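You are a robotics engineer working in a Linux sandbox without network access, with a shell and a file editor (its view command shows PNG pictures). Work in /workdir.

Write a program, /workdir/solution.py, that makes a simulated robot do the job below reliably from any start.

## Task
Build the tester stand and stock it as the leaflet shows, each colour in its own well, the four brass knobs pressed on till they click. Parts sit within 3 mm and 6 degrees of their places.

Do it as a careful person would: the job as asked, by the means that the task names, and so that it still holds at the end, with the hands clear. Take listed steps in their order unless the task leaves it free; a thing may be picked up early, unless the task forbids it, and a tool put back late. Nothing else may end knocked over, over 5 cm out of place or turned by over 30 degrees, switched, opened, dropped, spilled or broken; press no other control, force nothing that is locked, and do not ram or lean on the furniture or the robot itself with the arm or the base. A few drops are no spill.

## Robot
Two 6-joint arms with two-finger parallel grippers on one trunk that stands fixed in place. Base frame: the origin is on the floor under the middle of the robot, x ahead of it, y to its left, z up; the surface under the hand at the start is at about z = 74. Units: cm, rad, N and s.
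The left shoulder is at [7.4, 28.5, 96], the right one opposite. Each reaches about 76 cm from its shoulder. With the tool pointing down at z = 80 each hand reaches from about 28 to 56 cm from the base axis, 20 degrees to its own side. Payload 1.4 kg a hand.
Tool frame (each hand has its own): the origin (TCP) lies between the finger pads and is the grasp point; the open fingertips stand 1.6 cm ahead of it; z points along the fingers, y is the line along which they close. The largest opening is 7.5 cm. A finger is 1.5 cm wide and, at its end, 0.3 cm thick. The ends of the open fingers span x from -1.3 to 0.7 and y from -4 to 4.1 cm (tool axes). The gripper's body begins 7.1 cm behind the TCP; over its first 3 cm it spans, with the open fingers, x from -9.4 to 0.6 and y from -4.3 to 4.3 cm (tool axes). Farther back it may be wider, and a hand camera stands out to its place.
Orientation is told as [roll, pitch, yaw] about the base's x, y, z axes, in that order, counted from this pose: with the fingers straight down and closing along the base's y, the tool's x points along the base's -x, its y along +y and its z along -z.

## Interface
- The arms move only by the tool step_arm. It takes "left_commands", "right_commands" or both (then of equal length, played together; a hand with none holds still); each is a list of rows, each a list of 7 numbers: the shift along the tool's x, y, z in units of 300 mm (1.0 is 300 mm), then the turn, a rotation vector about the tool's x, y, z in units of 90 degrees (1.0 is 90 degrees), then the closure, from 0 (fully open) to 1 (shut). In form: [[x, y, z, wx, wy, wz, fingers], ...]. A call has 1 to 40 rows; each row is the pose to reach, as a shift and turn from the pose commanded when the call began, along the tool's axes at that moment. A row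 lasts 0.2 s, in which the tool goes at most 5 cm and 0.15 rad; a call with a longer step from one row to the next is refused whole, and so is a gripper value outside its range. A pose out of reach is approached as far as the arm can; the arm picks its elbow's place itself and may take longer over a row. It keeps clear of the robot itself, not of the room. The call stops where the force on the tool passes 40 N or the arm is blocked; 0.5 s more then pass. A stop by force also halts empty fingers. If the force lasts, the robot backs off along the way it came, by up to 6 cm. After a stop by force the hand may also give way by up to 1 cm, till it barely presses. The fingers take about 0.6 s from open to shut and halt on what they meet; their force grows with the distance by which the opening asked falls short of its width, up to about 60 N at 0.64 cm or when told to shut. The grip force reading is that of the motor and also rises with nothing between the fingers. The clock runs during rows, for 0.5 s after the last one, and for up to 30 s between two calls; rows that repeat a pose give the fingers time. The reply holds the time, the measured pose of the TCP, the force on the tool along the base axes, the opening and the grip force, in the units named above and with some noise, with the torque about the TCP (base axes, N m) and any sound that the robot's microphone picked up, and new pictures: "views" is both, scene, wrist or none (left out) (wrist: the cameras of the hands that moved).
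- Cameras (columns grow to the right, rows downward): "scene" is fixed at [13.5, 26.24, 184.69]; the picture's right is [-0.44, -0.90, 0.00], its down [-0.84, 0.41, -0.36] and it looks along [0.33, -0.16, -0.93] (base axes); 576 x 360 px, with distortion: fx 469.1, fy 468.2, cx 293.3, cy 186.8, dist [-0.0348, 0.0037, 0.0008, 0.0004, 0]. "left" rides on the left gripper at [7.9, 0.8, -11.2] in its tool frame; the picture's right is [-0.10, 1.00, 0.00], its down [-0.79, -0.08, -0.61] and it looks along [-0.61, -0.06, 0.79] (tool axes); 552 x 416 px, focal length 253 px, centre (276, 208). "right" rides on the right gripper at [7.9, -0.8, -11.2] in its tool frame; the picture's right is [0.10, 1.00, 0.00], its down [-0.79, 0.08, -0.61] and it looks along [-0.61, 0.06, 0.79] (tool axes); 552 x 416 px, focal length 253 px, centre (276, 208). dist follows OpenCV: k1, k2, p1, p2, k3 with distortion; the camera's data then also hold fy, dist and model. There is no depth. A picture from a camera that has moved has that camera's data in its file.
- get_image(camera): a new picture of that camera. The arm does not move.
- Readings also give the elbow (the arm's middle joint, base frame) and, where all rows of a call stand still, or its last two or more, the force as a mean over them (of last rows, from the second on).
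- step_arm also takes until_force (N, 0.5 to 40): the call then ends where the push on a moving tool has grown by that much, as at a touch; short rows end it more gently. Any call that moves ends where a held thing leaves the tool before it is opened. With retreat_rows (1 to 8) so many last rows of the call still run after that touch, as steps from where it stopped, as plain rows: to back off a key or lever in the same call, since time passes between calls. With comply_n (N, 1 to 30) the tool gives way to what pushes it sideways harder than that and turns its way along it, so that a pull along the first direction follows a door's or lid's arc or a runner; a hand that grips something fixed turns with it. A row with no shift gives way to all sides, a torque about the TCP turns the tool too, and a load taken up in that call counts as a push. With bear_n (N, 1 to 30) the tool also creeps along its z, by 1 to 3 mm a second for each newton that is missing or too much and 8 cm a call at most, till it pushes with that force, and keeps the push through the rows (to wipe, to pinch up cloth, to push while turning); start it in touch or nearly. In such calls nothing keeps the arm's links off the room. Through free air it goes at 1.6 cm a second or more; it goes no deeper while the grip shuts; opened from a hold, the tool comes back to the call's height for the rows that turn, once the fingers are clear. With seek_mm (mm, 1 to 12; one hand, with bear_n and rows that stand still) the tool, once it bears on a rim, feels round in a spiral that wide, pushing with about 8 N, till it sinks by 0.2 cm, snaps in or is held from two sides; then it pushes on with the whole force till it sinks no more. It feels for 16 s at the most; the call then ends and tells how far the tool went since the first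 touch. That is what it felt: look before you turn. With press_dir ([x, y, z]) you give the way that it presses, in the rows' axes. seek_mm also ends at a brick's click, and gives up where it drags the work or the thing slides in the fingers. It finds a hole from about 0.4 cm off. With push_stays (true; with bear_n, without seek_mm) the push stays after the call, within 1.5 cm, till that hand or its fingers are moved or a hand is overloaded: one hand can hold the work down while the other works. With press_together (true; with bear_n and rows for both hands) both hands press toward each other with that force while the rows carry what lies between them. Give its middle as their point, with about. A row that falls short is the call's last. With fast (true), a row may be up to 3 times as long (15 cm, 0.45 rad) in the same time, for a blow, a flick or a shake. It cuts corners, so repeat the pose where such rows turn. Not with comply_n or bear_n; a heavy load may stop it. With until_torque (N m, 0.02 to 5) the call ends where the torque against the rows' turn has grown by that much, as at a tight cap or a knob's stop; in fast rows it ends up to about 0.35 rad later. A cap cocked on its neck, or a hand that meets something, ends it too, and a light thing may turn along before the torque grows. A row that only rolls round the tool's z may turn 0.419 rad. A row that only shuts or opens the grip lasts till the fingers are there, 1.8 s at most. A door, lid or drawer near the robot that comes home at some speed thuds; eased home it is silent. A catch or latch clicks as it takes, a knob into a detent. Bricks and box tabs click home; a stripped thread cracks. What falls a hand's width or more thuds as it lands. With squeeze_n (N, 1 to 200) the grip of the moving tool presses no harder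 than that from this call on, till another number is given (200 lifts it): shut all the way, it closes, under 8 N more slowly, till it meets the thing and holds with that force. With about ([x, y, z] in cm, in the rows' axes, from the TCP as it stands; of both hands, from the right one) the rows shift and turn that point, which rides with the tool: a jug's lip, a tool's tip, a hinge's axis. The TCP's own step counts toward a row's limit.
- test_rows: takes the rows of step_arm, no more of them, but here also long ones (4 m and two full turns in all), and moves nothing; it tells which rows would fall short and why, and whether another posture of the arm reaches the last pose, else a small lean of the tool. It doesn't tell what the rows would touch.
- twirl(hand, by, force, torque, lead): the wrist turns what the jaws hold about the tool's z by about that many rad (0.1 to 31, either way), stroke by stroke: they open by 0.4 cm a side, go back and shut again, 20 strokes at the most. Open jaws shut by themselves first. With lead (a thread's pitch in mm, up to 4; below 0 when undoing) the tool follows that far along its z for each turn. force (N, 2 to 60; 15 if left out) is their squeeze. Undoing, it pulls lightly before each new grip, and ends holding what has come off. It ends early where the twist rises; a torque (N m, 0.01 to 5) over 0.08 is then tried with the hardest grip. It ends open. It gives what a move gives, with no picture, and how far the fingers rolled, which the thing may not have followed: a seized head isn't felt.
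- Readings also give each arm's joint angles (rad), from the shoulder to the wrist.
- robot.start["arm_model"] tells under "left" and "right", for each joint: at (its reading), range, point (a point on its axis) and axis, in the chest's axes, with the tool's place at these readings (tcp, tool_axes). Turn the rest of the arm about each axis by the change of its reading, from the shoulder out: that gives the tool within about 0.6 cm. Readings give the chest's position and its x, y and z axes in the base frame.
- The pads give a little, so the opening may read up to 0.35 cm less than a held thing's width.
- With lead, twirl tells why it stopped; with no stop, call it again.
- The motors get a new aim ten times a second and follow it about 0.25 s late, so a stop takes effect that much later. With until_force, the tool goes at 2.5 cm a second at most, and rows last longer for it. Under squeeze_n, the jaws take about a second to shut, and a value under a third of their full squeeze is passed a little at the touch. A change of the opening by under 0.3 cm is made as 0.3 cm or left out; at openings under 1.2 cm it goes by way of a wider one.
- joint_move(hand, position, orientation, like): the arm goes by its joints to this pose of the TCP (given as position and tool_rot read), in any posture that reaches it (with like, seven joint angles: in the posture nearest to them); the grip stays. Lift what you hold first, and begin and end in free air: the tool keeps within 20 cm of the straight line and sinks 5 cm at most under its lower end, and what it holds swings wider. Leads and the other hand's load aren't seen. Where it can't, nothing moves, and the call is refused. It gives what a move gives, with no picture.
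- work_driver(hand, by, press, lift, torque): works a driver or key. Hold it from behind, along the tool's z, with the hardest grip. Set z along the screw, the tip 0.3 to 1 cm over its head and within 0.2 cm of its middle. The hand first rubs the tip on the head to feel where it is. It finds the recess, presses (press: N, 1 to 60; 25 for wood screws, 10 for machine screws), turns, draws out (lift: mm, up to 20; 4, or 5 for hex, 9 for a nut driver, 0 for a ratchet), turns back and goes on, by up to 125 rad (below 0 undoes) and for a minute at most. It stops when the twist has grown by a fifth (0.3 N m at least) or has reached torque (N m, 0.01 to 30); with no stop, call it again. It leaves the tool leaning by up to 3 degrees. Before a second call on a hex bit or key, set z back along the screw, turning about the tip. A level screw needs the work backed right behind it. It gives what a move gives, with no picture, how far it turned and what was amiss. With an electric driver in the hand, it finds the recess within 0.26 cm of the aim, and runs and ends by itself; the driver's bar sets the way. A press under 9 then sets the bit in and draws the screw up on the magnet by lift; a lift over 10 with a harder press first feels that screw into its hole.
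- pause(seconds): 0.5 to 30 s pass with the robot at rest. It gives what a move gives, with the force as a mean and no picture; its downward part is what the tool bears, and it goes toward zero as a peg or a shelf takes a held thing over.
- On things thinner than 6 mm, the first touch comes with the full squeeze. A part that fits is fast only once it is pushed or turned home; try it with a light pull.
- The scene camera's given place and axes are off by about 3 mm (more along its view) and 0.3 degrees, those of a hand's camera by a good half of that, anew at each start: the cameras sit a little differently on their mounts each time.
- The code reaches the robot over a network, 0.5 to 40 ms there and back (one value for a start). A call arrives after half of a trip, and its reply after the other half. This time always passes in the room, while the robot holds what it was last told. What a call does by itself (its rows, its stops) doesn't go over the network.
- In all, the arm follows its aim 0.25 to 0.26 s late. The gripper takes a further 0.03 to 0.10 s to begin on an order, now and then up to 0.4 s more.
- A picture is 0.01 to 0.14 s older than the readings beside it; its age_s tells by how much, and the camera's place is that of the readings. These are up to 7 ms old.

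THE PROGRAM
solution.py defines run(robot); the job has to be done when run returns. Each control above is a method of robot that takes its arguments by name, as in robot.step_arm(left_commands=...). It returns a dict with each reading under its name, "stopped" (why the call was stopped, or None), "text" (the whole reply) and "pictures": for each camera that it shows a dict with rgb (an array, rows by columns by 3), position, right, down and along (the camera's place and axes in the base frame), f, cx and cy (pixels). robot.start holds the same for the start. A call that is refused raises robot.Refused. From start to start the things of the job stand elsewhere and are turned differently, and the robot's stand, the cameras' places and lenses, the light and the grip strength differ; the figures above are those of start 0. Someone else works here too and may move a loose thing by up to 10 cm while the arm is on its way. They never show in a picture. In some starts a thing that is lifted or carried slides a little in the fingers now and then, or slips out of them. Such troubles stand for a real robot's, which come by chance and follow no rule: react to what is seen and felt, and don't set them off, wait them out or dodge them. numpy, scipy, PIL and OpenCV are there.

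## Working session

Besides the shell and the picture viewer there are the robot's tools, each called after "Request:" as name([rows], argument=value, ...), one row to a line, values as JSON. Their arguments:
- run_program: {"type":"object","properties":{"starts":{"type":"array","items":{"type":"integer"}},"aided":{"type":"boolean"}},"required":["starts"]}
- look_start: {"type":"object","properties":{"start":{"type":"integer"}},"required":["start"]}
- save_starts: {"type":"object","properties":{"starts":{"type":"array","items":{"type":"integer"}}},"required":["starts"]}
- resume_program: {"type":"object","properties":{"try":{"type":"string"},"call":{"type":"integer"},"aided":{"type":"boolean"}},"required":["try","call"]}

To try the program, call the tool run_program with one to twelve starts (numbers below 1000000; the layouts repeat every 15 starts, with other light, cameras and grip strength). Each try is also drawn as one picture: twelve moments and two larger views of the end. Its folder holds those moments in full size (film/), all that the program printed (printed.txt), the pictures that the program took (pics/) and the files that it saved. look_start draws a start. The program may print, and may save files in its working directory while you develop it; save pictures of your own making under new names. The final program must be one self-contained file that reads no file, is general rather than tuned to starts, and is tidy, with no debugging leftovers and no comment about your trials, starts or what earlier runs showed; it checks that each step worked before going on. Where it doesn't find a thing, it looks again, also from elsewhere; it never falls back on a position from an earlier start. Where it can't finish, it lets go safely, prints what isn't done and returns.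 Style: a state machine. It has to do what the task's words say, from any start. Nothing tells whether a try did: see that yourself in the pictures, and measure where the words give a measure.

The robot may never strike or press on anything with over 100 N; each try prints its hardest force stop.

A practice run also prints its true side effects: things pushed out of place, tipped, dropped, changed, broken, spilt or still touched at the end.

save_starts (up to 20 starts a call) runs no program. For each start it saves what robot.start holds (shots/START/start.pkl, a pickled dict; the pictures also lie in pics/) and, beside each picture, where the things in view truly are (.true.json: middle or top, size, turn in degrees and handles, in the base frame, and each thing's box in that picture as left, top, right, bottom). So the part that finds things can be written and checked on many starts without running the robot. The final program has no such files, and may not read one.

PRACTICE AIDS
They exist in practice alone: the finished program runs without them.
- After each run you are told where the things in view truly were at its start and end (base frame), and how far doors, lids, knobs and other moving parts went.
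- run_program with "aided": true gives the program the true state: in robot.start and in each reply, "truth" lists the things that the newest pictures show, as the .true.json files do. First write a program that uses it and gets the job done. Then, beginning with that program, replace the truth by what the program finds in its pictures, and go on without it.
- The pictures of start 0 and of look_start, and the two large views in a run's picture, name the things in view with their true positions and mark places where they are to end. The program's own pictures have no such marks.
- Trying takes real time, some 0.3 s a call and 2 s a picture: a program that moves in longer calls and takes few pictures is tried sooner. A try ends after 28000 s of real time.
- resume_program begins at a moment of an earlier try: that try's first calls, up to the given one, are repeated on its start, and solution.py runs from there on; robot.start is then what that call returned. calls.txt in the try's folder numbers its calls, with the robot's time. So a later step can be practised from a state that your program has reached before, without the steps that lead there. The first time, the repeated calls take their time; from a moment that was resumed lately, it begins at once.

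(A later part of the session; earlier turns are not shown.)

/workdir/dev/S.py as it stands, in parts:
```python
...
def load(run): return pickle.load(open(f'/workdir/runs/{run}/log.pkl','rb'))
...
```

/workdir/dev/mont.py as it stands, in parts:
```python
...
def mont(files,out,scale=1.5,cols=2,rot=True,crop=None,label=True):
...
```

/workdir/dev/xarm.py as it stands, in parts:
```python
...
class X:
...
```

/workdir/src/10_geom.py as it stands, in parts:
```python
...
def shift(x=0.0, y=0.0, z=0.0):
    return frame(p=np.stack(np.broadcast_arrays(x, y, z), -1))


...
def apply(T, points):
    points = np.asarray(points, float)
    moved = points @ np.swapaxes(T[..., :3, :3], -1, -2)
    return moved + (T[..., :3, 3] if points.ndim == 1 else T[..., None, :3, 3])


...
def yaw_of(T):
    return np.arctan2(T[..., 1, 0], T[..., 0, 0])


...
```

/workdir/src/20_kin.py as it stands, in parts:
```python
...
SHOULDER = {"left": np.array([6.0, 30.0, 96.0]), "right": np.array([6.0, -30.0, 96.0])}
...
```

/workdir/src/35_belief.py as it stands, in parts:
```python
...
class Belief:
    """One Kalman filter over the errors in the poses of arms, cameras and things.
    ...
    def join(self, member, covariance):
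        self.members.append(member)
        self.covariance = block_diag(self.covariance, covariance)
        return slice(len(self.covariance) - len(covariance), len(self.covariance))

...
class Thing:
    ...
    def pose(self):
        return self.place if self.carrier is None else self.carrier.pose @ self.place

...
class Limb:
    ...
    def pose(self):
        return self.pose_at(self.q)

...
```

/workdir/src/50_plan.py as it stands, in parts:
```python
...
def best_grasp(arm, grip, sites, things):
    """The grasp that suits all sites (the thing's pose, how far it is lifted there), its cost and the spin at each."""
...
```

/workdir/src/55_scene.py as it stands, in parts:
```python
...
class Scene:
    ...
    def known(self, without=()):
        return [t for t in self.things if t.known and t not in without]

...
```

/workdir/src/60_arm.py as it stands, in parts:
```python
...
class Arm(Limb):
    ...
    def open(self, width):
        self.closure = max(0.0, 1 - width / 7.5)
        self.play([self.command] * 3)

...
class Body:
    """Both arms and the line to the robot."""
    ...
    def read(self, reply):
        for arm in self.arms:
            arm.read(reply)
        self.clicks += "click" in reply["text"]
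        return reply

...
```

```bash
cd /workdir && cat src/50_plan.py src/55_scene.py src/60_arm.py
```

```text
# ---------------------------------------------------------------- room for the hand

PINCH = np.array([0.0, 0.0, 0.7])
LINK_RADIUS = 4.2


def finger_spheres():
    """Along the three ridges of a finger whose inner face is y = 0: rows of centre and radius."""
    z = np.array([1.35, 1.0, 0.6, 0.2, -0.3, -0.9, -1.6, -2.3, -3.0, -3.8, -4.6, -5.4, -6.2])
    radius = np.interp(-z, (-1.35, 1.6, 6.2), (0.15, 0.25, 0.4))
    thick = np.interp(-z, (-1.35, 1.6, 5.2), (0.3, 0.7, 2.4))
    far = np.interp(-z, (-1.5, 1.6, 3.8, 6.2), (-0.7, -3.1, -5.0, -9.2))
    ridges = [(0.65 - radius, thick - radius), (far + radius, radius), ((0.65 + far) / 2, 0.75 * thick - radius)]
    return np.vstack([np.c_[x, y, z, radius] for x, y in ridges])


FINGER_SPHERES = finger_spheres()
BODY_SPHERES = np.vstack([np.c_[lattice(np.linspace(-8.5, -0.3, 4), np.linspace(-3.5, 3.5, 4), -8.1), np.ones(16)],
                          [(-4.4, 0, -12, 4.4), (-4.4, 0, -16.6, 4.2), (8.9, 0, -12.3, 2.6), (5.2, 0, -13, 1.5), (2, 0, -13, 1.5)]])


def hand_spheres(width):
    finger = FINGER_SPHERES + (0, width / 2, 0, 0)
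    return np.vstack([finger, finger * (1, -1, 1, 1), BODY_SPHERES])


def link_spheres(side, q):
    """Centres along the forearm and the wrist's link."""
    points = linkage(side, q)[1]
    share = np.array([0.0, 0.25, 0.5, 0.75, 1.0])[:, None]
    return points[..., 2:3, :] * (1 - share) + points[..., 3:4, :] * share


def clearance(centres, radii, things, cap=3.0):
    """For each row of spheres, the least gap to the table and the things, up to cap."""
    gaps = np.minimum(centres[..., 2] - TABLE - radii, cap)
    low, high = (centres - radii[:, None]).min((0, 1)) - cap, (centres + radii[:, None]).max((0, 1)) + cap
    for thing in things:
        shape, pose = thing.shape, thing.pose
        middle, size = apply(pose, (shape.low + shape.high) / 2), norm(shape.high - shape.low) / 2
        if (middle + size < low).any() or (middle - size > high).any():
            continue
        own = apply(inv(pose), centres)
        near = np.maximum(shape.low - own, own - shape.high).max(-1) - radii < gaps
        if near.any():
            gaps[near] = np.minimum(gaps[near], shape.distance(own[near]) - np.broadcast_to(radii, near.shape)[near])
    return gaps.min(1)


def sweep(arm, start, end):
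    """Roughly how far the hand goes between two sets of joints."""
    ends = apply(arm.pose_at(np.array([start, end])), [(0, 0, 0), (9, 0, -12), (-9, 0, -7)])
    return max(norm(ends[1] - ends[0], axis=1).max(), 22 * np.abs(end - start).max())


def route(arm, goal, things):
    """Stops on a way to the goal that soon gains room from the things at both ends and keeps it in between."""
    def samples(start, end):
        return np.linspace(start, end, int(sweep(arm, start, end) / 1.5) + 2)

    def side_steps(q):
        pose = arm.pose_at(q)
        back = (SHOULDER[arm.side] - pose[:3, 3]) * (1, 1, 0)
        moves = [up * UP + away * back / norm(back) for up in (0, 3, 7, 12, 18) for away in (0, 4, 9, 16)]
        stops = arm.joints_for(frame(p=np.array(moves)) @ pose)
        return [q] + [stop for stop in stops[1:] if joint_room(stop) > 0]

    def shortfall(path):
        tips = arm.pose_at(path)[:, :3, 3]
        wanted = np.minimum(first + 0.25 * norm(tips - tips[0], axis=1), last + 0.25 * norm(tips - tips[-1], axis=1))
        return (np.minimum(wanted, 2.8) - arm.clearance(path, things, shy=True)).max()

    first, last = arm.clearance(np.array([arm.q, goal]), things, shy=True) - 0.1
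    leaving, arriving = side_steps(arm.q), side_steps(goal)
    ways = [(sweep(arm, arm.q, a) + sweep(arm, a, b) + sweep(arm, b, goal) + 3 * bool(i) + 3 * bool(k), i, k)
            for i, a in enumerate(leaving) for k, b in enumerate(arriving)]
    best, least = None, np.inf
    for _, i, k in sorted(ways)[:150]:
        stops = [arm.q] + leaving[i:i + bool(i)] + arriving[k:k + bool(k)] + [goal]
        short = shortfall(np.vstack([samples(a, b) for a, b in zip(stops, stops[1:])]))
        if short < least - 0.1:
            best, least = stops, short
        if least < 0.1:
            break
    if least > 1.5:
        raise Trouble(f"no clear way for the {arm.side} arm")
    return best


def viewpoint(arm, points, yaw, slope, distance, things):
    """Joints from which the camera sees the points, as nearly as may be from the given bearing, slope and distance."""
    middle = points.mean(0)
    turn, tilt, scale = grid(np.arange(-60, 61, 12), (-20, -10, 0, 10, 20), (0.85, 1, 1.2, 1.45))
    poses = tool_pose(np.zeros(3), yaw + rad(turn), rad(66 - slope - tilt))
    in_tool = apply(arm.camera.place, np.outer(scale * distance, (0, -0.24, 0.97)))
    poses[:, :3, 3] = middle - (poses[:, :3, :3] @ in_tool[:, :, None])[..., 0]
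    q = arm.joints_for(poses)
    costs = (turn / 25) ** 2 + (tilt / 15) ** 2 + (np.log(scale) / 0.2) ** 2 + 0.5 * q[:, 4] ** 2
    usable = np.flatnonzero(joint_room(q) > 0.1)
    theirs, sizes = arm.other.spheres(arm.other.q, arm.other.width, False)
    best, least = None, np.inf
    for i in usable[np.argsort(costs[usable])]:
        if costs[i] > least:
            break
        if arm.clearance(q[i:i + 1], things, shy=True, cap=4)[0] < 3.5:
            continue
        eye = (poses[i] @ arm.camera.place)[:3, 3]
        rays = np.linspace(points, eye, 16)[1:]
        hidden = (norm(rays[:, :, None] - theirs[sizes > 0.9], axis=-1) < sizes[sizes > 0.9] + 0.5).any((0, 2))
        for thing in things:
            hidden |= thing.shape.hides(apply(inv(thing.pose), points), apply(inv(thing.pose), eye))
        if costs[i] + 8 * hidden.mean() < least:
            best, least = q[i], costs[i] + 8 * hidden.mean()
    return best


def way_out(T):
    """The direction in which an open hand leaves a grasp: between straight up and back along the fingers."""
    way = UP - T[..., :3, 2]
    return way / norm(way, axis=-1, keepdims=True)


def backed(T, distance):
    return frame(p=distance * way_out(T)) @ T


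class Grip:
    """The ways to hold one kind of thing: pinch points and tool angles in the thing's axes."""

    def __init__(self, size, opening, squeeze, points, yaws, pitches, balance=None, round_thing=False):
        self.size, self.opening, self.squeeze = size, opening, squeeze
        self.spins = frame(rot_z(rad(np.arange(-180, 180, 7.5) if round_thing else np.zeros(1))))
        index, yaw, pitch = grid(range(len(points)), yaws, pitches)
        at = np.array(points, float)[index.astype(int)]
        self.poses = tool_pose(at, rad(yaw), rad(pitch)) @ frame(p=-PINCH)
        lever = 0 if balance is None else norm(at[:, :2] - balance, axis=1)
        self.costs = ((pitch - 15) / 40) ** 2 + (lever / 3.5) ** 2


def awkwardness(arm, poses, lift, width, things):
    """A cost for working at each tool pose: rising by lift from it and backing away with the fingers open."""
    stages = [shift(z=0.5) @ poses, shift(z=lift) @ poses, backed(poses, 2.0), backed(poses, 4.5)]
    joints = [arm.joints_for(T) for T in stages]
    room = np.min([joint_room(q) for q in joints], 0)
    costs = np.full(len(poses), np.inf)
    usable = room > 0.03
    if usable.any():
        gaps = [arm.clearance(q[usable], things, width, load=False, cap=1.2) for q in joints]
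        gap = np.min(gaps, 0)
        tight = 3 * np.maximum(1 - room[usable] / 0.3, 0) ** 2 + 6 * np.maximum(1 - gap / 0.8, 0) ** 2
        bent = 0.5 * joints[0][usable, 4] ** 2 + 0.1 * joints[0][usable, 5] ** 2
        costs[usable] = np.where(gap > 0.05, tight + bent, np.inf)
    return costs


def best_grasp(arm, grip, sites, things):
    """The grasp that suits all sites (the thing's pose, how far it is lifted there), its cost and the spin at each."""
    total, spins = grip.costs.copy(), []
    for pose, lift in sites:
        live = np.isfinite(total)
        poses = (pose @ grip.spins)[None] @ grip.poses[live, None]
        costs = np.full((len(total), len(grip.spins)), np.inf)
        costs[live] = awkwardness(arm, poses.reshape(-1, 4, 4), lift, grip.opening, things).reshape(-1, len(grip.spins))
        total += costs.min(1)
        spins.append(costs.argmin(1))
    best = total.argmin()
    return grip.poses[best], total[best], [grip.spins[spin[best]] for spin in spins]


PANEL_GRIP = Grip(1.2, 2.6, 45, [(x, 0, z) for x in (1.2, 2.2, 3.4) for z in (6.5, 7.6)] + [(x, 0, 3.2) for x in (-4, -2.5, -1)],
                  0, range(5, 75, 5), balance=(0.9, 0))
SHELF_PITCHES = list(range(-35, 50, 5))
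PLAIN_GRIP = Grip(5.0, 6.8, 50, lattice(0, (-2, 0, 2, 4), 1.15), (-90, 90), SHELF_PITCHES, balance=(0, 0))
SLOTTED_GRIP = Grip(5.6, 7.4, 50, lattice(0, (-2, 0, 2, 4), 1.15), (-90, 90), SHELF_PITCHES, balance=(0, 0))
BOARD_GRIP = Grip(0.4, 2.6, 60, lattice(0, (0, 2, 3.5, 5, 6.3), (10.5, 9)), -90, range(10, 90, 5), balance=(0, 0))
KNOB_GRIP = Grip(1.36, 3.0, 45, [(0, 0, 1.15)], 0, range(10, 60, 5), round_thing=True)
HOLDER_GRIP = Grip(1.2, 2.6, 25, [(0, 0, 2.5)], range(-60, 61, 10), range(10, 60, 5))
TESTER_GRIP = Grip(1.7, 3.8, 30, [(0, 0, 7.1)], 0, range(10, 65, 5), round_thing=True)
JAR_GRIP = Grip(4.15, 6.2, 30, [(0, 0, 3.4)], 0, range(10, 60, 5), round_thing=True)


# ---------------------------------------------------------------- the things on the table

TESTER_COLOURS = ("green", "orange", "blue", "pink", "purple", "red")
SEATED = spreads((0.05, 0.05, 0.03), (0.3, 0.3, 0.4))


def sliding(distance, degrees):
    return spreads((distance, distance, 0), (0, 0, degrees))


class Scene:
    def __init__(self, belief):
        self.belief, self.things = belief, []
        self.base = self.add("base", BASE)
        self.rack = self.add("rack", RACK)
        self.panels = [self.add("side panel", PANEL, PANEL_GRIP).put(self.rack, shift(0, y, 0.6), SEATED) for y in POCKET_YS]
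        self.board = self.add("name board", BOARD, BOARD_GRIP).put(self.rack, shift(-1.5, 4.2, 0.4), SEATED)
        self.upper = self.add("slotted shelf", SLOTTED_SHELF, SLOTTED_GRIP)
        self.lower = self.add("plain shelf", PLAIN_SHELF, PLAIN_GRIP)
        self.tray = self.add("tray", TRAY)
        self.knobs = [self.add("knob", KNOB, KNOB_GRIP).put(self.tray, shift(-2.2, y, TRAY_TOP), SEATED) for y in TRAY_YS]
        self.holders = [self.add("blotter holder", HOLDER, HOLDER_GRIP).put(self.tray, shift(2.2, y, 0.6), SEATED) for y in TRAY_YS]
        self.easel = self.add("easel", EASEL)
        self.leaflet = self.add("leaflet", LEAFLET).put(self.easel, shift(z=0.55) @ frame(rot_y(rad(30))), spreads(0, 0))
        self.testers = {colour: self.add(f"{colour} tester", tester_bottle(colour), TESTER_GRIP) for colour in TESTER_COLOURS}
        self.jar = self.add("jar", JAR, JAR_GRIP)

    def add(self, *description):
        self.things.append(Thing(self.belief, *description))
        return self.things[-1]

    def group(self, first):
        """A thing and all that rests on it."""
        return [first] + [t for part in self.things if part.carrier is first for t in self.group(part)]

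    def known(self, without=()):
        return [t for t in self.things if t.known and t not in without]

    def on_table(self):
        return [t for t in self.things if t.carrier is None]

    def fit(self, picture, thing, slack=0):
        return Fit(picture, self.group(thing), self.known(), slack)

    def overlaps(self, thing):
        """Whether the thing would stand in the room that another one takes."""
        low, high = thing.shape.low, thing.shape.high
        points = apply(thing.pose, lattice(*(np.linspace(a + 0.5, b - 0.5, 7) for a, b in zip(low[:2], high[:2])), 1.1))
        return clearance(points[None], np.zeros(len(points)), self.known(without=self.group(thing)))[0] < -0.5

    def find(self, picture, thing):
        """Searches the picture for a thing standing anywhere on the table; True if it is there."""
        before = thing.carrier, thing.place
        small = thing.shape.high[1] < 3
        step, yaws = (0.5, 0) if small else (1.0, rad(np.arange(-48, 49, 6)))
        thing.put(None, flat(0, 0), spreads(0, 0))
        best, best_merit = None, 0
        for place in likely_places(picture, self.group(thing), flat(*grid(np.arange(21, 68 if small else 80, step), np.arange(-62, 58, step), yaws))):
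            thing.place = place
            if self.overlaps(thing):
                continue
            fit = self.fit(picture, thing, sliding(0.6 * step, 3)).run()
            tint = fit.tint() or 0
            merit = (fit.share + tint - thing.shape.crisp - 0.45) * fit.count
            TRACE.append((thing.name, place[:2, 3], fit.share, fit.count, tint, fit.surprise))
            if fit.count > 0.2 * len(fit.edges) + 30 and fit.share > thing.shape.crisp and tint > 0.35 and merit > best_merit:
                best, best_merit = (place, fit), merit
        if best is None:
            thing.put(*before, sliding(0.5, 2))
            return False
        thing.place = best[0]
        best[1].accept(sliding(4, 15))
        return True

    def study(self, picture):
        """Corrects the camera and all things in sight; returns those that aren't where they were."""
        gone = []
        for thing in self.on_table():
            if thing.known:
                fit = self.fit(picture, thing, sliding(0.02, 0.08))
                if fit.count >= 40:
                    fit.run()
                    TRACE.append(("study " + thing.name, thing.place[:2, 3], fit.share, fit.count, fit.tint() or -1, fit.surprise))
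                    if fit.share > thing.shape.crisp - 0.05 and fit.surprise < 5:
                        fit.accept()
                    elif fit.share < thing.shape.crisp - 0.2 or (fit.tint() or 1) < 0.15:
                        gone.append(thing)
        return gone


TRACE = []


# ---------------------------------------------------------------- moving the arms

class Trouble(Exception):
    """Something did not go as it should."""


class Arm(Limb):
    """A soft arm: a joint only moves while its command leads it by enough to overcome its friction."""

    STIFFNESS = np.array([80.0, 80.0, 80.0, 10.0, 10.0, 10.0])
    LEADS = np.array([[-4, -22, -15, -12, -9, -12], [4, 16, 13, 15, 9, 12]]) / 1000
    SMALLEST_STEP = np.array([2.5, 4, 4, 2, 2, 3]) / 1000

    def __init__(self, body, side):
        super().__init__(body.belief, side)
        self.body, self.leads = body, self.LEADS.copy()
        self.command = self.load = self.white = None
        self.closure, self.synced = 0.0, False

    @property
    def other(self):
        return self.body.right if self.side == "left" else self.body.left

    def spheres(self, q, width, load):
        """Centres (a row for each set of joints) and radii of spheres that cover arm, hand and load."""
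        own = hand_spheres(width)
        if load and self.load:
            points = apply(self.load.place, self.load.shape.edges[::4, :3])
            own = np.vstack([own, np.c_[points, np.full(len(points), 0.1)]])
        centres = np.concatenate([apply(self.pose_at(q), own[:, :3]), link_spheres(self.side, q + self.offsets)], -2)
        return centres, np.r_[own[:, 3], np.full(5, LINK_RADIUS)]

    def clearance(self, q, things, width=None, load=True, cap=3.0, shy=False):
        """The least gap to the things at each set of joints; when shy, also to the other arm."""
        centres, radii = self.spheres(q, self.width if width is None else width, load)
        gaps = clearance(centres, radii, [t for t in things if t is not self.load], cap)
        if shy:
            theirs, sizes = self.other.spheres(self.other.q, self.other.width, True)
            mine, others = ((r > 0.9) | (np.arange(len(r)) % 5 == 0) for r in (radii, sizes))
            apart = norm(centres[:, mine, None] - theirs[others], axis=-1) - radii[mine, None] - sizes[others]
            gaps = np.minimum(gaps, apart.min((1, 2)) - 2.0)
        return gaps

    def rows(self, commands):
        back = inv(forward(self.side, self.command))
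        scale = np.repeat([30, np.pi / 2], 3)
        return [[*map(float, untwist(back @ forward(self.side, q)) / scale), self.closure] for q in commands]

    def play(self, commands, **options):
        """Sends joint commands, a row for each and more where a step would be too long."""
        rows = [self.command]
        for q in commands:
            q = within_reach(q)
            step = untwist(inv(forward(self.side, rows[-1])) @ forward(self.side, q))
            parts = int(max(norm(step[:3]) / 4.3, norm(step[3:]) / 0.13)) + 1
            rows += list(np.linspace(rows[-1], q, parts + 1)[1:])
        for first in range(1, len(rows), 40):
            chunk = rows[first:first + 40]
            reply = self.body.call("step_arm", **{f"{self.side}_commands": self.rows(chunk)}, **options)
            self.command = chunk[-1]
            if reply["stopped"]:
                self.command, self.synced = self.q, False
                raise Trouble(f"the {self.side} arm {reply['stopped']}")
        return reply

    def sync(self):
        """Sets the command anew, in free air, so that it is known exactly."""
        self.command = within_reach(self.q + self.leads.mean(0), 0.03)
        T = forward(self.side, self.command)
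        angles = Rotation.from_matrix(T[:3, :3] @ TOOL_DOWN).as_euler("xyz")
        self.body.call("joint_move", hand=self.side, position=T[:3, 3].tolist(), orientation=angles.tolist())
        self.synced = True

    def lead_for(self, change):
        return np.where(np.abs(change) < 1e-9, self.leads.mean(0), self.leads[(change > 0).astype(int), range(6)])

    def follow(self, path, rest=2):
        """Takes the joints through a path; those with next to nothing to do stay where they are."""
        path = np.vstack([self.q, path])
        idle = np.abs(path - self.q).max(0) < self.SMALLEST_STEP
        path[:, idle] = self.q[idle]
        commands = path[1:] + [self.lead_for(change) for change in np.diff(path, axis=0)]
        return self.play(list(commands) + [commands[-1]] * rest)

    def trim(self, goal):
        """One small step in free air, which also teaches how much lead the joints need."""
        change = goal - self.q
        self.follow([goal], rest=1)
        for joint in np.flatnonzero(np.abs(change) >= self.SMALLEST_STEP):
            way = int(change[joint] > 0)
            learnt = self.leads[way, joint] + 0.6 * (goal - self.q)[joint]
            self.leads[way, joint] = np.clip(learnt, *(self.LEADS[way, joint] + np.array([-1.2, 1.2]) * self.LEADS[1, joint]))

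    def straight(self, pose, pace=0.6, rest=2):
        """Moves the tool along a straight line, by pace cm a row."""
        start = self.pose
        step = untwist(inv(start) @ pose)
        count = int(max(norm(step[:3]), 25 * norm(step[3:])) / pace) + 1
        path = self.joints_for(np.array([start @ twist(step * share) for share in np.arange(1, count + 1) / count]))
        if joint_room(path).min() < -0.1:
            raise Trouble(f"the {self.side} arm can't reach")
        return self.follow(path, rest)

    def travel(self, goal, things):
        if not self.synced:
            self.sync()
        stops = route(self, goal, things)
        path = []
        for start, end in zip(stops, stops[1:]):
            count = int(sweep(self, start, end) / 2.6 + 2.5)
            shares = np.arange(1, count + 1) / count
            path += list(start + np.outer(shares - 0.6 * np.sin(2 * np.pi * shares) / (2 * np.pi), end - start))
        self.follow(path, rest=3)

    def push(self, goal, force, point):
        """The command that presses down at a point with so many newtons while the joints are at goal."""
        torques = -force * jacobian(self.side, self.q + self.offsets, point)[2] / 100
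        return goal + self.leads.mean(0) + torques / self.STIFFNESS

    def rest(self, rows=1, **options):
        """Takes the strain off the joints."""
        return self.play([self.q + self.leads.mean(0)] * rows, **options)

    def open(self, width):
        self.closure = max(0.0, 1 - width / 7.5)
        self.play([self.command] * 3)

    def shut(self, squeeze):
        self.closure = 1.0
        self.rest(6, squeeze_n=squeeze)


class Body:
    """Both arms and the line to the robot."""

    def __init__(self, robot, belief):
        self.robot, self.belief, self.clicks = robot, belief, 0
        self.left, self.right = self.arms = Arm(self, "left"), Arm(self, "right")
        self.read(robot.start)

    def read(self, reply):
        for arm in self.arms:
            arm.read(reply)
        self.clicks += "click" in reply["text"]
        return reply

    def call(self, control, **arguments):
        return self.read(getattr(self.robot, control)(**arguments))

    def pictures(self, *arms):
        commands = {f"{arm.side}_commands": arm.rows([arm.command]) for arm in arms}
        reply, pictures = self.call("step_arm", views="wrist", **commands), []
        for arm in arms:
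            picture = Picture(reply["pictures"][arm.side], arm, arm.white)
            picture.block_fingers(arm.other, 5)
            centres, radii = arm.other.spheres(arm.other.q, arm.other.width, False)
            picture.block_spheres(centres[radii > 0.9], radii[radii > 0.9] + 0.6)
            arm.white = picture.white
            pictures.append(picture)
        return pictures
```

```bash
cd /workdir && cat dev/S.py tmp/find1.py dev/xarm.py dev/mk.sh; cat tmp/reach.py; cat tmp/top.py; ls runs/008_start0 runs/008_start0/*/ | head -80; cat runs/008_start0/calls.txt | head -30
```

```text
import glob,sys,pickle,time
sys.path.insert(0,'/workdir/dev')
exec(compile(''.join(open(f).read() for f in sorted(glob.glob('/workdir/src/*.py'))),'all','exec'))
from mont import mont
np.set_printoptions(precision=2,suppress=True,linewidth=170)
def read_pose(r,side): return frame(Rotation.from_euler('xyz',r[side+'_tool_rot']).as_matrix()@TOOL_DOWN,r[side+'_position'])
def cam_pose(d): return frame(Rotation.from_matrix(np.array([d['right'],d['down'],d['along']]).T).as_matrix(),d['position'])
def qcov(side,q,cam,sig):
    J=jacobian(side,q,cam[:3,3]); J=np.vstack([cam[:3,:3].T@J[:3],cam[:3,:3].T@J[3:]]); return J@np.diag(np.broadcast_to(sig,6)**2)@J.T
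def draw(fits,k=2):
    pic=fits[0].picture; im=cv2.resize(cv2.cvtColor(pic.rgb,cv2.COLOR_RGB2BGR),None,fx=k,fy=k,interpolation=cv2.INTER_CUBIC)
    for f in fits:
        P,px,n=f.project(f.relative(f.x),f.edges); s=pic.shows(px)
        if not s.any(): continue
        o,c=pic.nearest_edges(px[s],n[s],1.5)
        for q,oo,cc in zip(px[s],o,c): cv2.circle(im,tuple(((q+.5)*k-.5).round().astype(int)),1,(0,255,0) if abs(oo)<.8 and cc>.1 else (0,0,255),-1)
    return im
def truth_pose(t,z=None): return flat(t['centre'][0],t['centre'][1],rad(t['yaw']+90),t['foot_top_z'][0] if z is None else z)
def rectify(pic,Trel,o,du,dv,w,h,k=60,ticks=.5):
    # plane through o (object frame); picture right = du, up = dv; spans +-w, +-h
    U,V=np.meshgrid(np.arange(-w,w,1/k),np.arange(h,-h,-1/k)); o,du,dv=map(np.array,(o,du,dv))
    uv=pic.pixels(apply(Trel,o+U[...,None]*du+V[...,None]*dv)).astype(np.float32)
    im=cv2.remap(cv2.cvtColor((255*(pic.rgb/255.)**.75).astype(np.uint8),cv2.COLOR_RGB2BGR),uv[...,0],uv[...,1],cv2.INTER_CUBIC)
    u0,v0=o@du,o@dv
    for u in np.arange(np.ceil((u0-w)/ticks)*ticks,u0+w,ticks):
        c=int(round((u-u0+w)*k)); im[:8,c:c+1]=(0,255,255); im[::10,c:c+1]=(0,255,255); cv2.putText(im,'%g'%round(u*du.sum(),2),(c-10,20),0,.35,(0,255,255))
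    for v in np.arange(np.ceil((v0-h)/ticks)*ticks,v0+h,ticks):
        r=int(round((v0+h-v)*k)); im[r:r+1,:8]=(0,255,255); im[r:r+1,::10]=(0,255,255); cv2.putText(im,'%g'%round(v,2),(10,r+4),0,.35,(0,255,255))
    return im
def load(run): return pickle.load(open(f'/workdir/runs/{run}/log.pkl','rb'))
def rawpic(l,sig=[.01,.015,.02,.03,.03,.04]):
    side=l['side'];d=l['r']['pictures'][side];cam=cam_pose(d);q=inverse(side,read_pose(l['r'],side))
    pic=Picture(d,cam,qcov(side,q,cam,sig)+spreads(.2,.3)); pic.block_gripper(nominal_mount(side),l['r'][side+'_width'],side); return pic
def plot(series,xr,yr,title='',w=300,h=260,gs=10):
    im=np.full((h,w,3),255,np.uint8); X=lambda x:int((x-xr[0])/(xr[1]-xr[0])*w); Y=lambda y:int((yr[1]-y)/(yr[1]-yr[0])*h)
    for g in np.arange(-100,101)*gs: c=(0,0,0) if g==0 else (220,220,220); cv2.line(im,(X(g),0),(X(g),h),c); cv2.line(im,(0,Y(g)),(w,Y(g)),c)
    for (xs,ys),c in zip(series,[(200,0,0),(0,0,220),(0,150,0),(200,0,200)]*5):
        for x,y in zip(xs,ys): cv2.circle(im,(X(x),Y(y)),2,c,-1)
    cv2.putText(im,title,(3,12),0,.45,(0,0,0)); cv2.rectangle(im,(0,0),(w-1,h-1),0); return im
exec(open('dev/S.py').read())
import json
def truths(s):
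    seen={}
    for f in glob.glob(f'shots/{s}/pics/*.true.json'):
        d=json.load(open(f)); d=d if isinstance(d,list) else d.get('things',d)
        for t in d: seen[(t['name'],tuple(t['centre']))]=t
    return list(seen.values())
def replay(s,verbose=False):
    L=load(f'007_start{s}'); B=Belief(); arms={k:Limb(B,k) for k in('left','right')}; sc=Scene(B); white={}; TRACE.clear()
    for l in L[:8]:
        for a in arms.values(): a.read(l['r'])
        for side in('left','right'):
            d=l['r'].get('pictures',{}).get(side)
            if d is None: continue
            pic=Picture(d,arms[side],white.get(side)); white[side]=pic.white; TRACE.append((f'--{l["tag"]} {side}',))
            gone=sc.study(pic)
            if gone: print('  gone',l['tag'],side,[t.name for t in gone])
            want=[sc.base]+([sc.upper,sc.lower,sc.rack,sc.easel] if side=='left' else [sc.tray,sc.easel,*sc.testers.values(),sc.jar])
            for t in want:
                if not t.known: t0=time.time(); ok=sc.find(pic,t); TRACE.append((f'  {t.name} {ok} {time.time()-t0:.2f}s',))
    if verbose:
        for t in TRACE: print(*[np.round(v,2) if not isinstance(v,str) else v for v in t])
    return sc,arms
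if __name__=='__main__':
  for s in map(int,sys.argv[2:]):
    t0=time.time(); sc,arms=replay(s,sys.argv[1]=='v'); T=truths(s); out=[]
    for t in sc.things:
        if not t.known: out.append(t.name+' MISSING') if t.carrier is None else 0; continue
        m=[u for u in T if u['name'].endswith(t.name)]
        if m: e=min((t.pose[:2,3]-u['centre'][:2] for u in m),key=norm); out.append(f'{t.name[:2]}{e[0]:+.1f}{e[1]:+.1f}')
    print(s,' '.join(out),'| jar',sc.jar.known and sc.jar.pose[:2,3],'leaf',sc.easel.known and (sc.easel.pose[:2,3],round(np.degrees(yaw_of(sc.easel.pose)))),f'{time.time()-t0:.0f}s')
    pickle.dump([t.pose if t.known else None for t in sc.things],open(f'tmp/lay{s}.pkl','wb'))


import pickle,time
LOG=[]
def read_pose(r,side): return frame(Rotation.from_euler('xyz',r[side+'_tool_rot']).as_matrix()@TOOL_DOWN,r[side+'_position'])
class X:
    def __init__(s,robot):
        s.r=robot; s.g={'left':0.,'right':0.}; s.take(robot.start); s.c={k:v.copy() for k,v in s.q.items()}
    def take(s,r):
        s.last=r; s.q={k:inverse(k,read_pose(r,k)) for k in('left','right')}
    def log(s,tag,r):
        s.take(r); LOG.append(dict(tag=tag,r={k:v for k,v in r.items() if k not in('truth',)},c={k:v.copy() for k,v in s.c.items()},q=s.q,truth=r.get('truth') if r.get('pictures') else None))
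        ex=[k+str(r[k]) for k in r if 'reach' in k or 'sound' in k]
        if ex or r['stopped']: print('!!',tag,ex,r['stopped'])
        return r
    def sync(s,side,q):
        T=forward(side,q); s.c[side]=q.copy()
        return s.log('sync',s.r.joint_move(hand=side,position=T[:3,3].tolist(),orientation=Rotation.from_matrix(T[:3,:3]@TOOL_DOWN).as_euler('xyz').tolist()))
    def play(s,paths,tag='',**kw):
        a={}
        for side,qs in paths.items():
            B=inv(forward(side,s.c[side])); a[side+'_commands']=[[*map(float,untwist(B@forward(side,q))/([30]*3+[np.pi/2]*3)),s.g[side]] for q in qs]; s.c[side]=np.array(qs[-1])
        return s.log(tag,s.r.step_arm(**a,**kw))
    def go(s,goals,hold=1,step=3.5,**kw):
        n=1
        for side,q in goals.items():
            assert joint_room(q)>0,(side,q)
            d=untwist(inv(forward(side,s.c[side]))@forward(side,q)); n=max(n,int(np.ceil(max(norm(d[:3])/step,np.abs(q-s.c[side]).max()/.09,norm(d[3:])/.1))))
        return s.play({side:[s.c[side]+(q-s.c[side])*(i+1)/n for i in range(n)]+[q]*hold for side,q in goals.items()},**kw)
def Q(side,x,y,z,yaw=0,pitch=0): return inverse(side,tool_pose((x,y,z),rad(yaw),rad(pitch)))
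def save(): pickle.dump(LOG,open('log.pkl','wb'))
#!/bin/bash
# mk.sh experiment.py : geometry + experiment arm + experiment
cd /workdir; cat src/10_geom.py src/20_kin.py dev/xarm.py $1 > solution.py; python3 -c "import solution"
exec(open('tmp/common.py').read())
class A:
    def __init__(s,side): s.side=side
    def joints_for(s,T): return inverse(s.side,T)
    def clearance(s,q,things,width,load=True,cap=3.):
        h=hand_spheres(width); c=np.concatenate([apply(forward(s.side,q),h[:,:3]),link_spheres(s.side,q)],1); return clearance(c,np.r_[h[:,3],[4.5]*5],things,cap)
Lf,Rt=A('left'),A('right')
def layout(s):
    T=truths(s); g=lambda n:[t for t in T if n in t['name']]
    base=Thing('base',BASE,truth_pose(g('base')[0]))
    b=truth_pose(g('board')[0],74); rack=Thing('rack',RACK,b@shift(1.5,-4.2))
    d=dict(base=base,rack=rack,board=Thing('board',BOARD,shift(-1.5,4.2,.4),rack))
    for i,y in enumerate(POCKET_YS): d[f'panel{i}']=Thing('panel',PANEL,shift(0,y,.6),rack)
    d['plain']=Thing('plain',PLAIN_SHELF,truth_pose(g('plain')[0])); d['slotted']=Thing('slotted',SLOTTED_SHELF,truth_pose(g('slotted')[0]))
    H=g('holder'); h=truth_pose(H[0],74); 
    if abs(yaw_of(h))>1.5: h=h@frame(rot_z(np.pi))
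    ys=sorted(apply(inv(h),np.array(t['centre']))[1] for t in H); tray=d['tray']=Thing('tray',TRAY,h@shift(-2.2,ys[-1]-6.75))
    for i,y in enumerate(TRAY_YS): d[f'knob{i}']=Thing('knob',KNOB,shift(-2.2,y,TRAY_TOP),tray); d[f'holder{i}']=Thing('holder',HOLDER,shift(2.2,y,.6),tray)
    for c in 'green orange blue pink purple red'.split(): t=g(c)[0]; d[c]=Thing(c,TESTER,flat(*t['centre'][:2]))
    e=Thing('easel',EASEL,flat(max(65,base.pose[0,3]+15),-6,0)); d['leaflet']=Thing('leaflet',LEAFLET,shift(z=.55)@frame(rot_y(rad(30))),e)
    return d
def steps(d):
    base=d['base']; z=BASE_TOP-PANEL_DEPTH
    S=[('panel0',Lf,PANEL_GRIP,base,shift(SLOT_X,-12.5,z),1.4,PANEL_DEPTH),('panel1',Lf,PANEL_GRIP,base,shift(SLOT_X,12.5,z),1.4,PANEL_DEPTH),
       ('plain',Lf,PLAIN_GRIP,base,shift(SLOT_X+PINS[0][0],0,z+LOW_STEP),0,PIN),('slotted',Lf,SLOTTED_GRIP,base,shift(SLOT_X+PINS[1][0]+.5,0,z+HIGH_STEP),0,PIN)]
    S+=[(f'knob{i}',Rt,KNOB_GRIP,base,shift(SLOT_X+x,y,z+h+1.4),0,.8) for i,(x,h,y) in enumerate([(*p,y) for p in PINS[::-1] for y in SIDE_YS])]
    S+=[('board',Lf,BOARD_GRIP,d['slotted'],shift(BOARD_SLOT_X,0,.4),1.6,1.)]
    S+=[(c,Rt,TESTER_GRIP,d['slotted'],shift(UPPER_WELL_X,y,.7),0,.7) for c,y in zip(('green','orange','blue'),WELL_YS)]
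    S+=[(c,Rt,TESTER_GRIP,d['plain'],shift(0,y,.7),0,.7) for c,y in zip(('pink','purple','red'),WELL_YS)]
    S+=[(f'holder{i}',Rt,HOLDER_GRIP,base,shift(FRONT_ROW_X,y,1.2),1.2,1.2) for i,y in enumerate(HOLDER_YS)]
    return S
def desc(G): return f"{np.degrees(np.arccos(-G[2,2])):.0f}"
if __name__=='__main__':
  for s in range(15):
    d=layout(s); out=[]; t0=time.time()
    for n,arm,grip,car,place,d0,d1 in steps(d):
        t=d[n]; oth=[v for v in d.values() if v is not t]
        G,c,sp=best_grasp(arm,grip,[(t.pose,d0+1),(car.pose@place,d1+1)],oth)
        if np.isfinite(c): out.append(f'{n[:2]}{c:.0f}@{desc(G)}')
        else: out.append(n[:2]+'X'+'ab'[0]*(not np.isfinite(best_grasp(arm,grip,[(t.pose,d0+1)],oth)[1]))+'b'*(not np.isfinite(best_grasp(arm,grip,[(car.pose@place,d1+1)],oth)[1])))
        t.put_on(car,place)
    B=d['base'].pose; print(s,B[:2,3].round(),round(np.degrees(yaw_of(B))),' '.join(out),f'{time.time()-t0:.1f}s')
exec(open('tmp/reach.py').read().split("if __name__")[0])
def top(things,title='',k=3.2):
    im=np.full((int(80*k),int(115*k),3),255,np.uint8); P=lambda p:(int((58-p[1])*k),int((85-p[0])*k))
    for t in things:
        for e in apply(t.pose,t.shape.edges[:,:3]): cv2.circle(im,P(e),0,(0,0,0),-1)
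    for s in SHOULDER.values(): cv2.circle(im,P(s),3,(0,0,255),-1); cv2.circle(im,P(s),int(53*k),(200,200,255),1)
    cv2.putText(im,title,(3,12),0,.45,(0,0,200)); cv2.rectangle(im,(0,0),im.shape[1::-1],(128,128,128)); return im
if __name__=='__main__': mont([top(layout(s).values(),str(s)) for s in range(15)],'tmp/m.png',1,4,rot=False)
runs/008_start0:
calls.txt
film
film.png
log.pkl
pics
printed.txt
solution.py

runs/008_start0/film/:
00_0s.png
01_5s.png
02_11s.png
03_11s.png
04_18s.png
05_25s.png
06_32s.png
07_38s.png
08_46s.png
09_46s.png
10_53s.png
11_57s.png

runs/008_start0/pics/:
000_left.json
000_left.png
000_right.json
000_right.png
000_scene.json
000_scene.png
006_left.json
006_left.png
009_left.json
009_left.png
027_left.json
027_left.png
031_left.json
031_left.png
1 1.0 s joint_move
2 2.9 s step_arm
3 4.3 s step_arm
4 5.4 s step_arm
5 6.5 s step_arm
6 7.7 s step_arm
7 8.8 s step_arm
8 10.0 s step_arm
9 11.0 s step_arm
10 13.2 s step_arm
11 17.7 s step_arm
12 18.8 s step_arm
13 20.4 s step_arm
14 21.1 s joint_move
15 24.9 s step_arm
16 26.0 s step_arm
17 27.8 s step_arm
18 28.5 s joint_move
19 32.1 s step_arm
20 33.4 s step_arm
21 34.6 s step_arm
22 35.7 s step_arm
23 36.9 s step_arm
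24 37.7 s step_arm
25 38.8 s step_arm
26 39.8 s step_arm
27 41.9 s step_arm
28 46.4 s step_arm
29 47.6 s step_arm
30 49.3 s step_arm
```

View /workdir/start0/pics/000_scene.png

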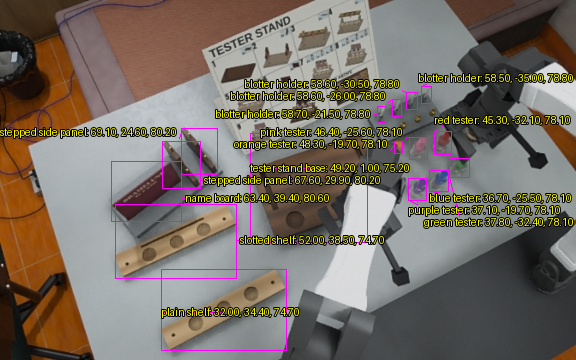

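```bash
cd /workdir && cat dev/mont.py dev/lx.py && cat > tmp/world.py <<'EOF'
exec(open('dev/S.py').read())
class FakeRobot:
    def __init__(s):
        s.start=dict(left_position=[29,30,101],left_tool_rot=[0,0,0],left_width=7.5,right_position=[29,-31,101],right_tool_rot=[0,0,0],right_width=7.5,text='')
def world(s):
    B=Belief(); body=Body(FakeRobot(),B); sc=Scene(B)
    P=pickle.load(open(f'tmp/lay{s}.pkl','rb'))
    for t,p in zip(sc.things,P):
        if t.carrier is None: t.place=p
    return body,sc
def top(things,title='',k=4.2):
    im=np.full((int(80*k),int(115*k),3),255,np.uint8); P=lambda p:(int((58-p[1])*k),int((85-p[0])*k))
    for t in things:
        for e in apply(t.pose,t.shape.edges[:,:3]): cv2.circle(im,P(e),0,(0,0,0),-1)
    for s in SHOULDER.values(): cv2.circle(im,P(s),3,(0,0,255),-1); cv2.circle(im,P(s),int(53*k),(200,200,255),1)
    cv2.putText(im,title,(3,12),0,.45,(0,0,200)); cv2.rectangle(im,(0,0),im.shape[1::-1],(128,128,128)); return im
EOF
cat > tmp/top.py <<'EOF'
exec(open('tmp/world.py').read())
mont([top(world(s)[1].things,str(s)) for s in range(12)],'tmp/m.png',1,4,rot=False)
EOF
python3 tmp/top.py
```

```text
import cv2,numpy as np,sys
def mont(files,out,scale=1.5,cols=2,rot=True,crop=None,label=True):
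    ims=[]
    for f in files:
        im=cv2.imread(f) if isinstance(f,str) else f
        if crop: im=im[crop[1]:crop[3],crop[0]:crop[2]]
        if rot: im=cv2.rotate(im,cv2.ROTATE_180)
        im=cv2.resize(im,None,fx=scale,fy=scale,interpolation=cv2.INTER_CUBIC)
        if isinstance(f,str) and label: cv2.putText(im,f.split('/')[-1],(5,15),0,.5,(0,255,255),1)
        ims.append(im)
    H=max(i.shape[0] for i in ims);W=max(i.shape[1] for i in ims)
    ims=[cv2.copyMakeBorder(i,0,H-i.shape[0],0,W-i.shape[1],0) for i in ims]
    while len(ims)%cols: ims.append(ims[0]*0)
    cv2.imwrite(out,np.vstack([np.hstack(ims[i:i+cols]) for i in range(0,len(ims),cols)]))
if __name__=='__main__':
    mont(sys.argv[4:],sys.argv[1],float(sys.argv[2]),int(sys.argv[3]))
import sys,pickle,cv2
sys.path.insert(0,'/workdir/dev')
from mont import mont
# lx.py out scale cols run:tag ...
ims=[]
for a in sys.argv[4:]:
    run,tag=a.split(':'); L=pickle.load(open(f'/workdir/runs/{run}/log.pkl','rb'))
    for i,l in enumerate(L):
        if tag in(l['tag'],str(i),'*'): ims+=[cv2.cvtColor(p['rgb'],cv2.COLOR_RGB2BGR) for p in l['r'].get('pictures',{}).values()]
mont(ims,sys.argv[1],float(sys.argv[2]),int(sys.argv[3]))
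```

View /workdir/tmp/m.png

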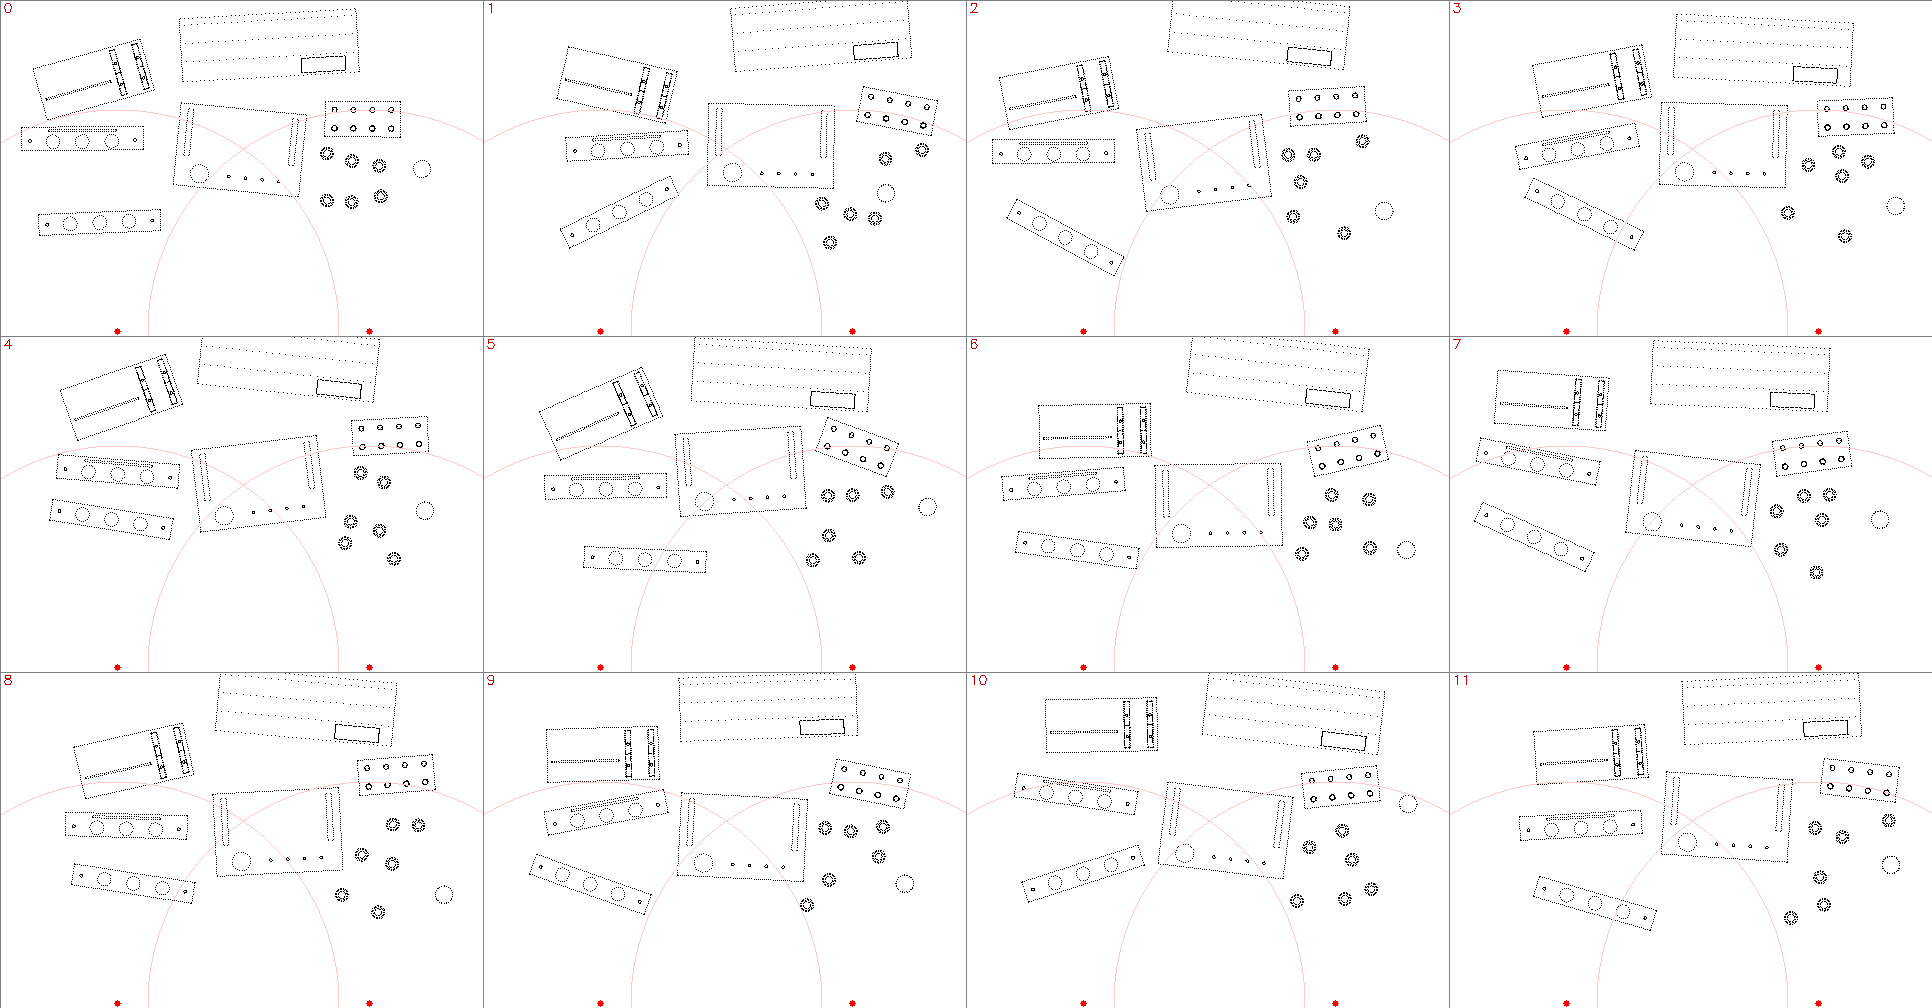

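```bash
cd /workdir && cat > tmp/reach.py <<'EOF'
exec(open('tmp/world.py').read())
def steps(sc):
    base=sc.base; z=BASE_TOP-PANEL_DEPTH
    S=[(sc.panels[0],base,shift(SLOT_X,-12.5,z),1.4,PANEL_DEPTH),(sc.panels[1],base,shift(SLOT_X,12.5,z),1.4,PANEL_DEPTH),
       (sc.lower,base,shift(SLOT_X+PINS[0][0],0,z+LOW_STEP),0,PIN),(sc.upper,base,shift(SLOT_X+PINS[1][0]+.5,0,z+HIGH_STEP),0,PIN)]
    S+=[(sc.knobs[i],base,shift(SLOT_X+x,y,z+h+1.4),0,.8) for i,(x,h,y) in enumerate([(*p,y) for p in PINS[::-1] for y in SIDE_YS])]
    S+=[(sc.board,sc.upper,shift(BOARD_SLOT_X,0,.4),1.6,1.)]
    S+=[(sc.testers[c],sc.upper,shift(UPPER_WELL_X,y,.7),0,.7) for c,y in zip(('green','orange','blue'),WELL_YS)]
    S+=[(sc.testers[c],sc.lower,shift(0,y,.7),0,.7) for c,y in zip(('pink','purple','red'),WELL_YS)]
    S+=[(sc.holders[i],base,shift(FRONT_ROW_X,y,1.2),1.2,1.2) for i,y in enumerate(HOLDER_YS)]
    S+=[(sc.jar,base,shift(FRONT_ROW_X,JAR_Y,1.6),0,.8)]
    return S
for s in range(12):
    body,sc=world(s); out=[]; t0=time.time()
    for a in body.arms: a.offsets[:]=0
    for t,car,place,d0,d1 in steps(sc):
        oth=sc.known(without=[t]); sites=[(t.pose,d0+1),(car.pose@place,d1+1)]
        R=[best_grasp(a,t.grip,sites,oth) for a in body.arms]; k=int(R[1][1]<R[0][1]); G,c,sp=R[k]
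        if np.isfinite(c): out.append(f'{t.name[:2]}{"LR"[k]}{c:.0f}@{np.degrees(np.arccos(-G[2,2])):.0f}')
        else: out.append(t.name[:2]+'X(%.0f,%.0f)'%tuple(best_grasp(body.left,t.grip,[x],oth)[1] for x in sites))
        t.carrier,t.place=car,place
    B=sc.base.pose; print(s,B[:2,3].round(),round(np.degrees(yaw_of(B))),' '.join(out),f'{time.time()-t0:.1f}s')
EOF
python3 tmp/reach.py
```

```text
0 [49.  1.] -6 siL1@45 siL2@50 plL1@20 slL9@35 knR1@50 knR0@15 knR1@40 knR0@20 naX(inf,inf) grR1@45 orR0@35 blR0@30 piR0@30 puR0@25 reR0@20 blR0@20 blR0@25 blR0@30 blR0@25 jaR0@25 3.5s
1 [ 50. -11.] -1 siX(0,inf) siL1@35 plL1@45 slX(0,inf) knR1@35 knR0@15 knR0@25 knR0@20 naX(inf,3) grR0@35 orR0@35 blR0@30 piR0@20 puR0@20 reR0@20 blR0@30 blR0@25 blR0@25 blR0@25 jaR0@25 3.1s
2 [46.  1.] 7 siL1@40 siL1@35 plR7@45 slL1@25 knR1@40 knR0@15 knR0@30 knR0@20 naX(inf,1) grL1@45 orR0@35 blR0@30 piR0@25 puR0@20 reR0@20 blR0@30 blR0@25 blR0@25 blR0@25 jaR0@25 3.2s
3 [50. -7.] -2 siX(1,inf) siL2@50 plR1@35 slX(0,inf) knR1@40 knR0@15 knR0@30 knR0@20 naX(inf,3) grR1@35 orR0@35 blR0@30 piR0@25 puR0@20 reR0@20 blR0@25 blR0@25 blR0@25 blR0@25 jaR0@25 3.4s
4 [50. -4.] 7 siL5@70 siL2@50 plL2@25 slL3@45 knR1@40 knR0@20 knR0@30 knR0@20 naX(inf,2) grR1@40 orR0@35 blR0@30 piR0@25 puR0@20 reR0@20 blR0@25 blR0@25 blR0@25 blR0@30 jaR0@25 2.6s
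5 [53. -3.] 4 siL9@70 siL2@50 plR1@30 slL6@35 knR1@45 knR0@25 knR1@35 knR0@20 naX(inf,3) grL0@40 orR0@35 blR0@30 piR0@30 puR0@25 reR0@20 blR0@30 blR0@25 blR0@30 blR0@25 jaR0@25 2.6s
6 [45. -2.] 1 siL1@50 siL1@35 plL0@10 slL1@30 knR1@35 knR0@10 knR0@25 knR0@20 naX(inf,1) grR0@35 orR0@35 blR0@30 piR0@25 puR0@20 reR0@20 blR0@25 blR0@25 blR0@25 blR0@25 jaR0@25 3.2s
7 [46. -0.] -7 siL1@35 siL2@50 plL2@10 slX(0,1) knR1@40 knR0@10 knR1@35 knR0@20 naX(inf,3) grL0@40 orR0@35 blR0@30 piR0@25 puR0@20 reR0@20 blR0@20 blR0@25 blR0@25 blR0@25 jaR0@25 3.6s
8 [47. -8.] 3 siX(1,inf) siL2@50 plR1@40 slL2@45 knR0@30 knR0@15 knR0@20 knR0@20 naX(inf,2) grR0@30 orR0@35 blR0@30 piR0@20 puR0@20 reR0@20 blR0@25 blR0@25 blR0@25 blR0@30 jaR0@25 3.2s
9 [46. -4.] -3 siL1@50 siL2@50 plR1@45 slL1@40 knR1@35 knR0@10 knR0@25 knR0@20 naX(inf,2) grR0@35 orR0@35 blR0@30 piR0@25 puR0@20 reR0@20 blR0@30 blR0@25 blR0@30 blR0@25 jaR0@25 4.6s
10 [47. -4.] -7 siL1@50 siL2@50 plL1@25 slX(0,3) knR1@40 knR0@10 knR0@30 knR0@20 naX(inf,4) grR1@40 orR0@35 blR0@30 piR0@25 puR0@25 reR0@20 blR0@20 blR0@25 blR0@25 blR0@25 jaR0@25 4.5s
11 [50. -8.] -4 siX(1,4) siL2@50 plR0@25 slX(0,inf) knR1@35 knR0@15 knR0@30 knR0@20 naX(inf,5) grR0@35 orR0@35 blR0@30 piR0@25 puR0@20 reR0@20 blR0@30 blR0@25 blR0@25 blR0@25 jaR0@25 3.0s
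```

```bash
cd /workdir && python3 dev/lx.py tmp/m.png 1.4 2 007_start0:leaflet 007_start0:far
```

```text
(no output)
```

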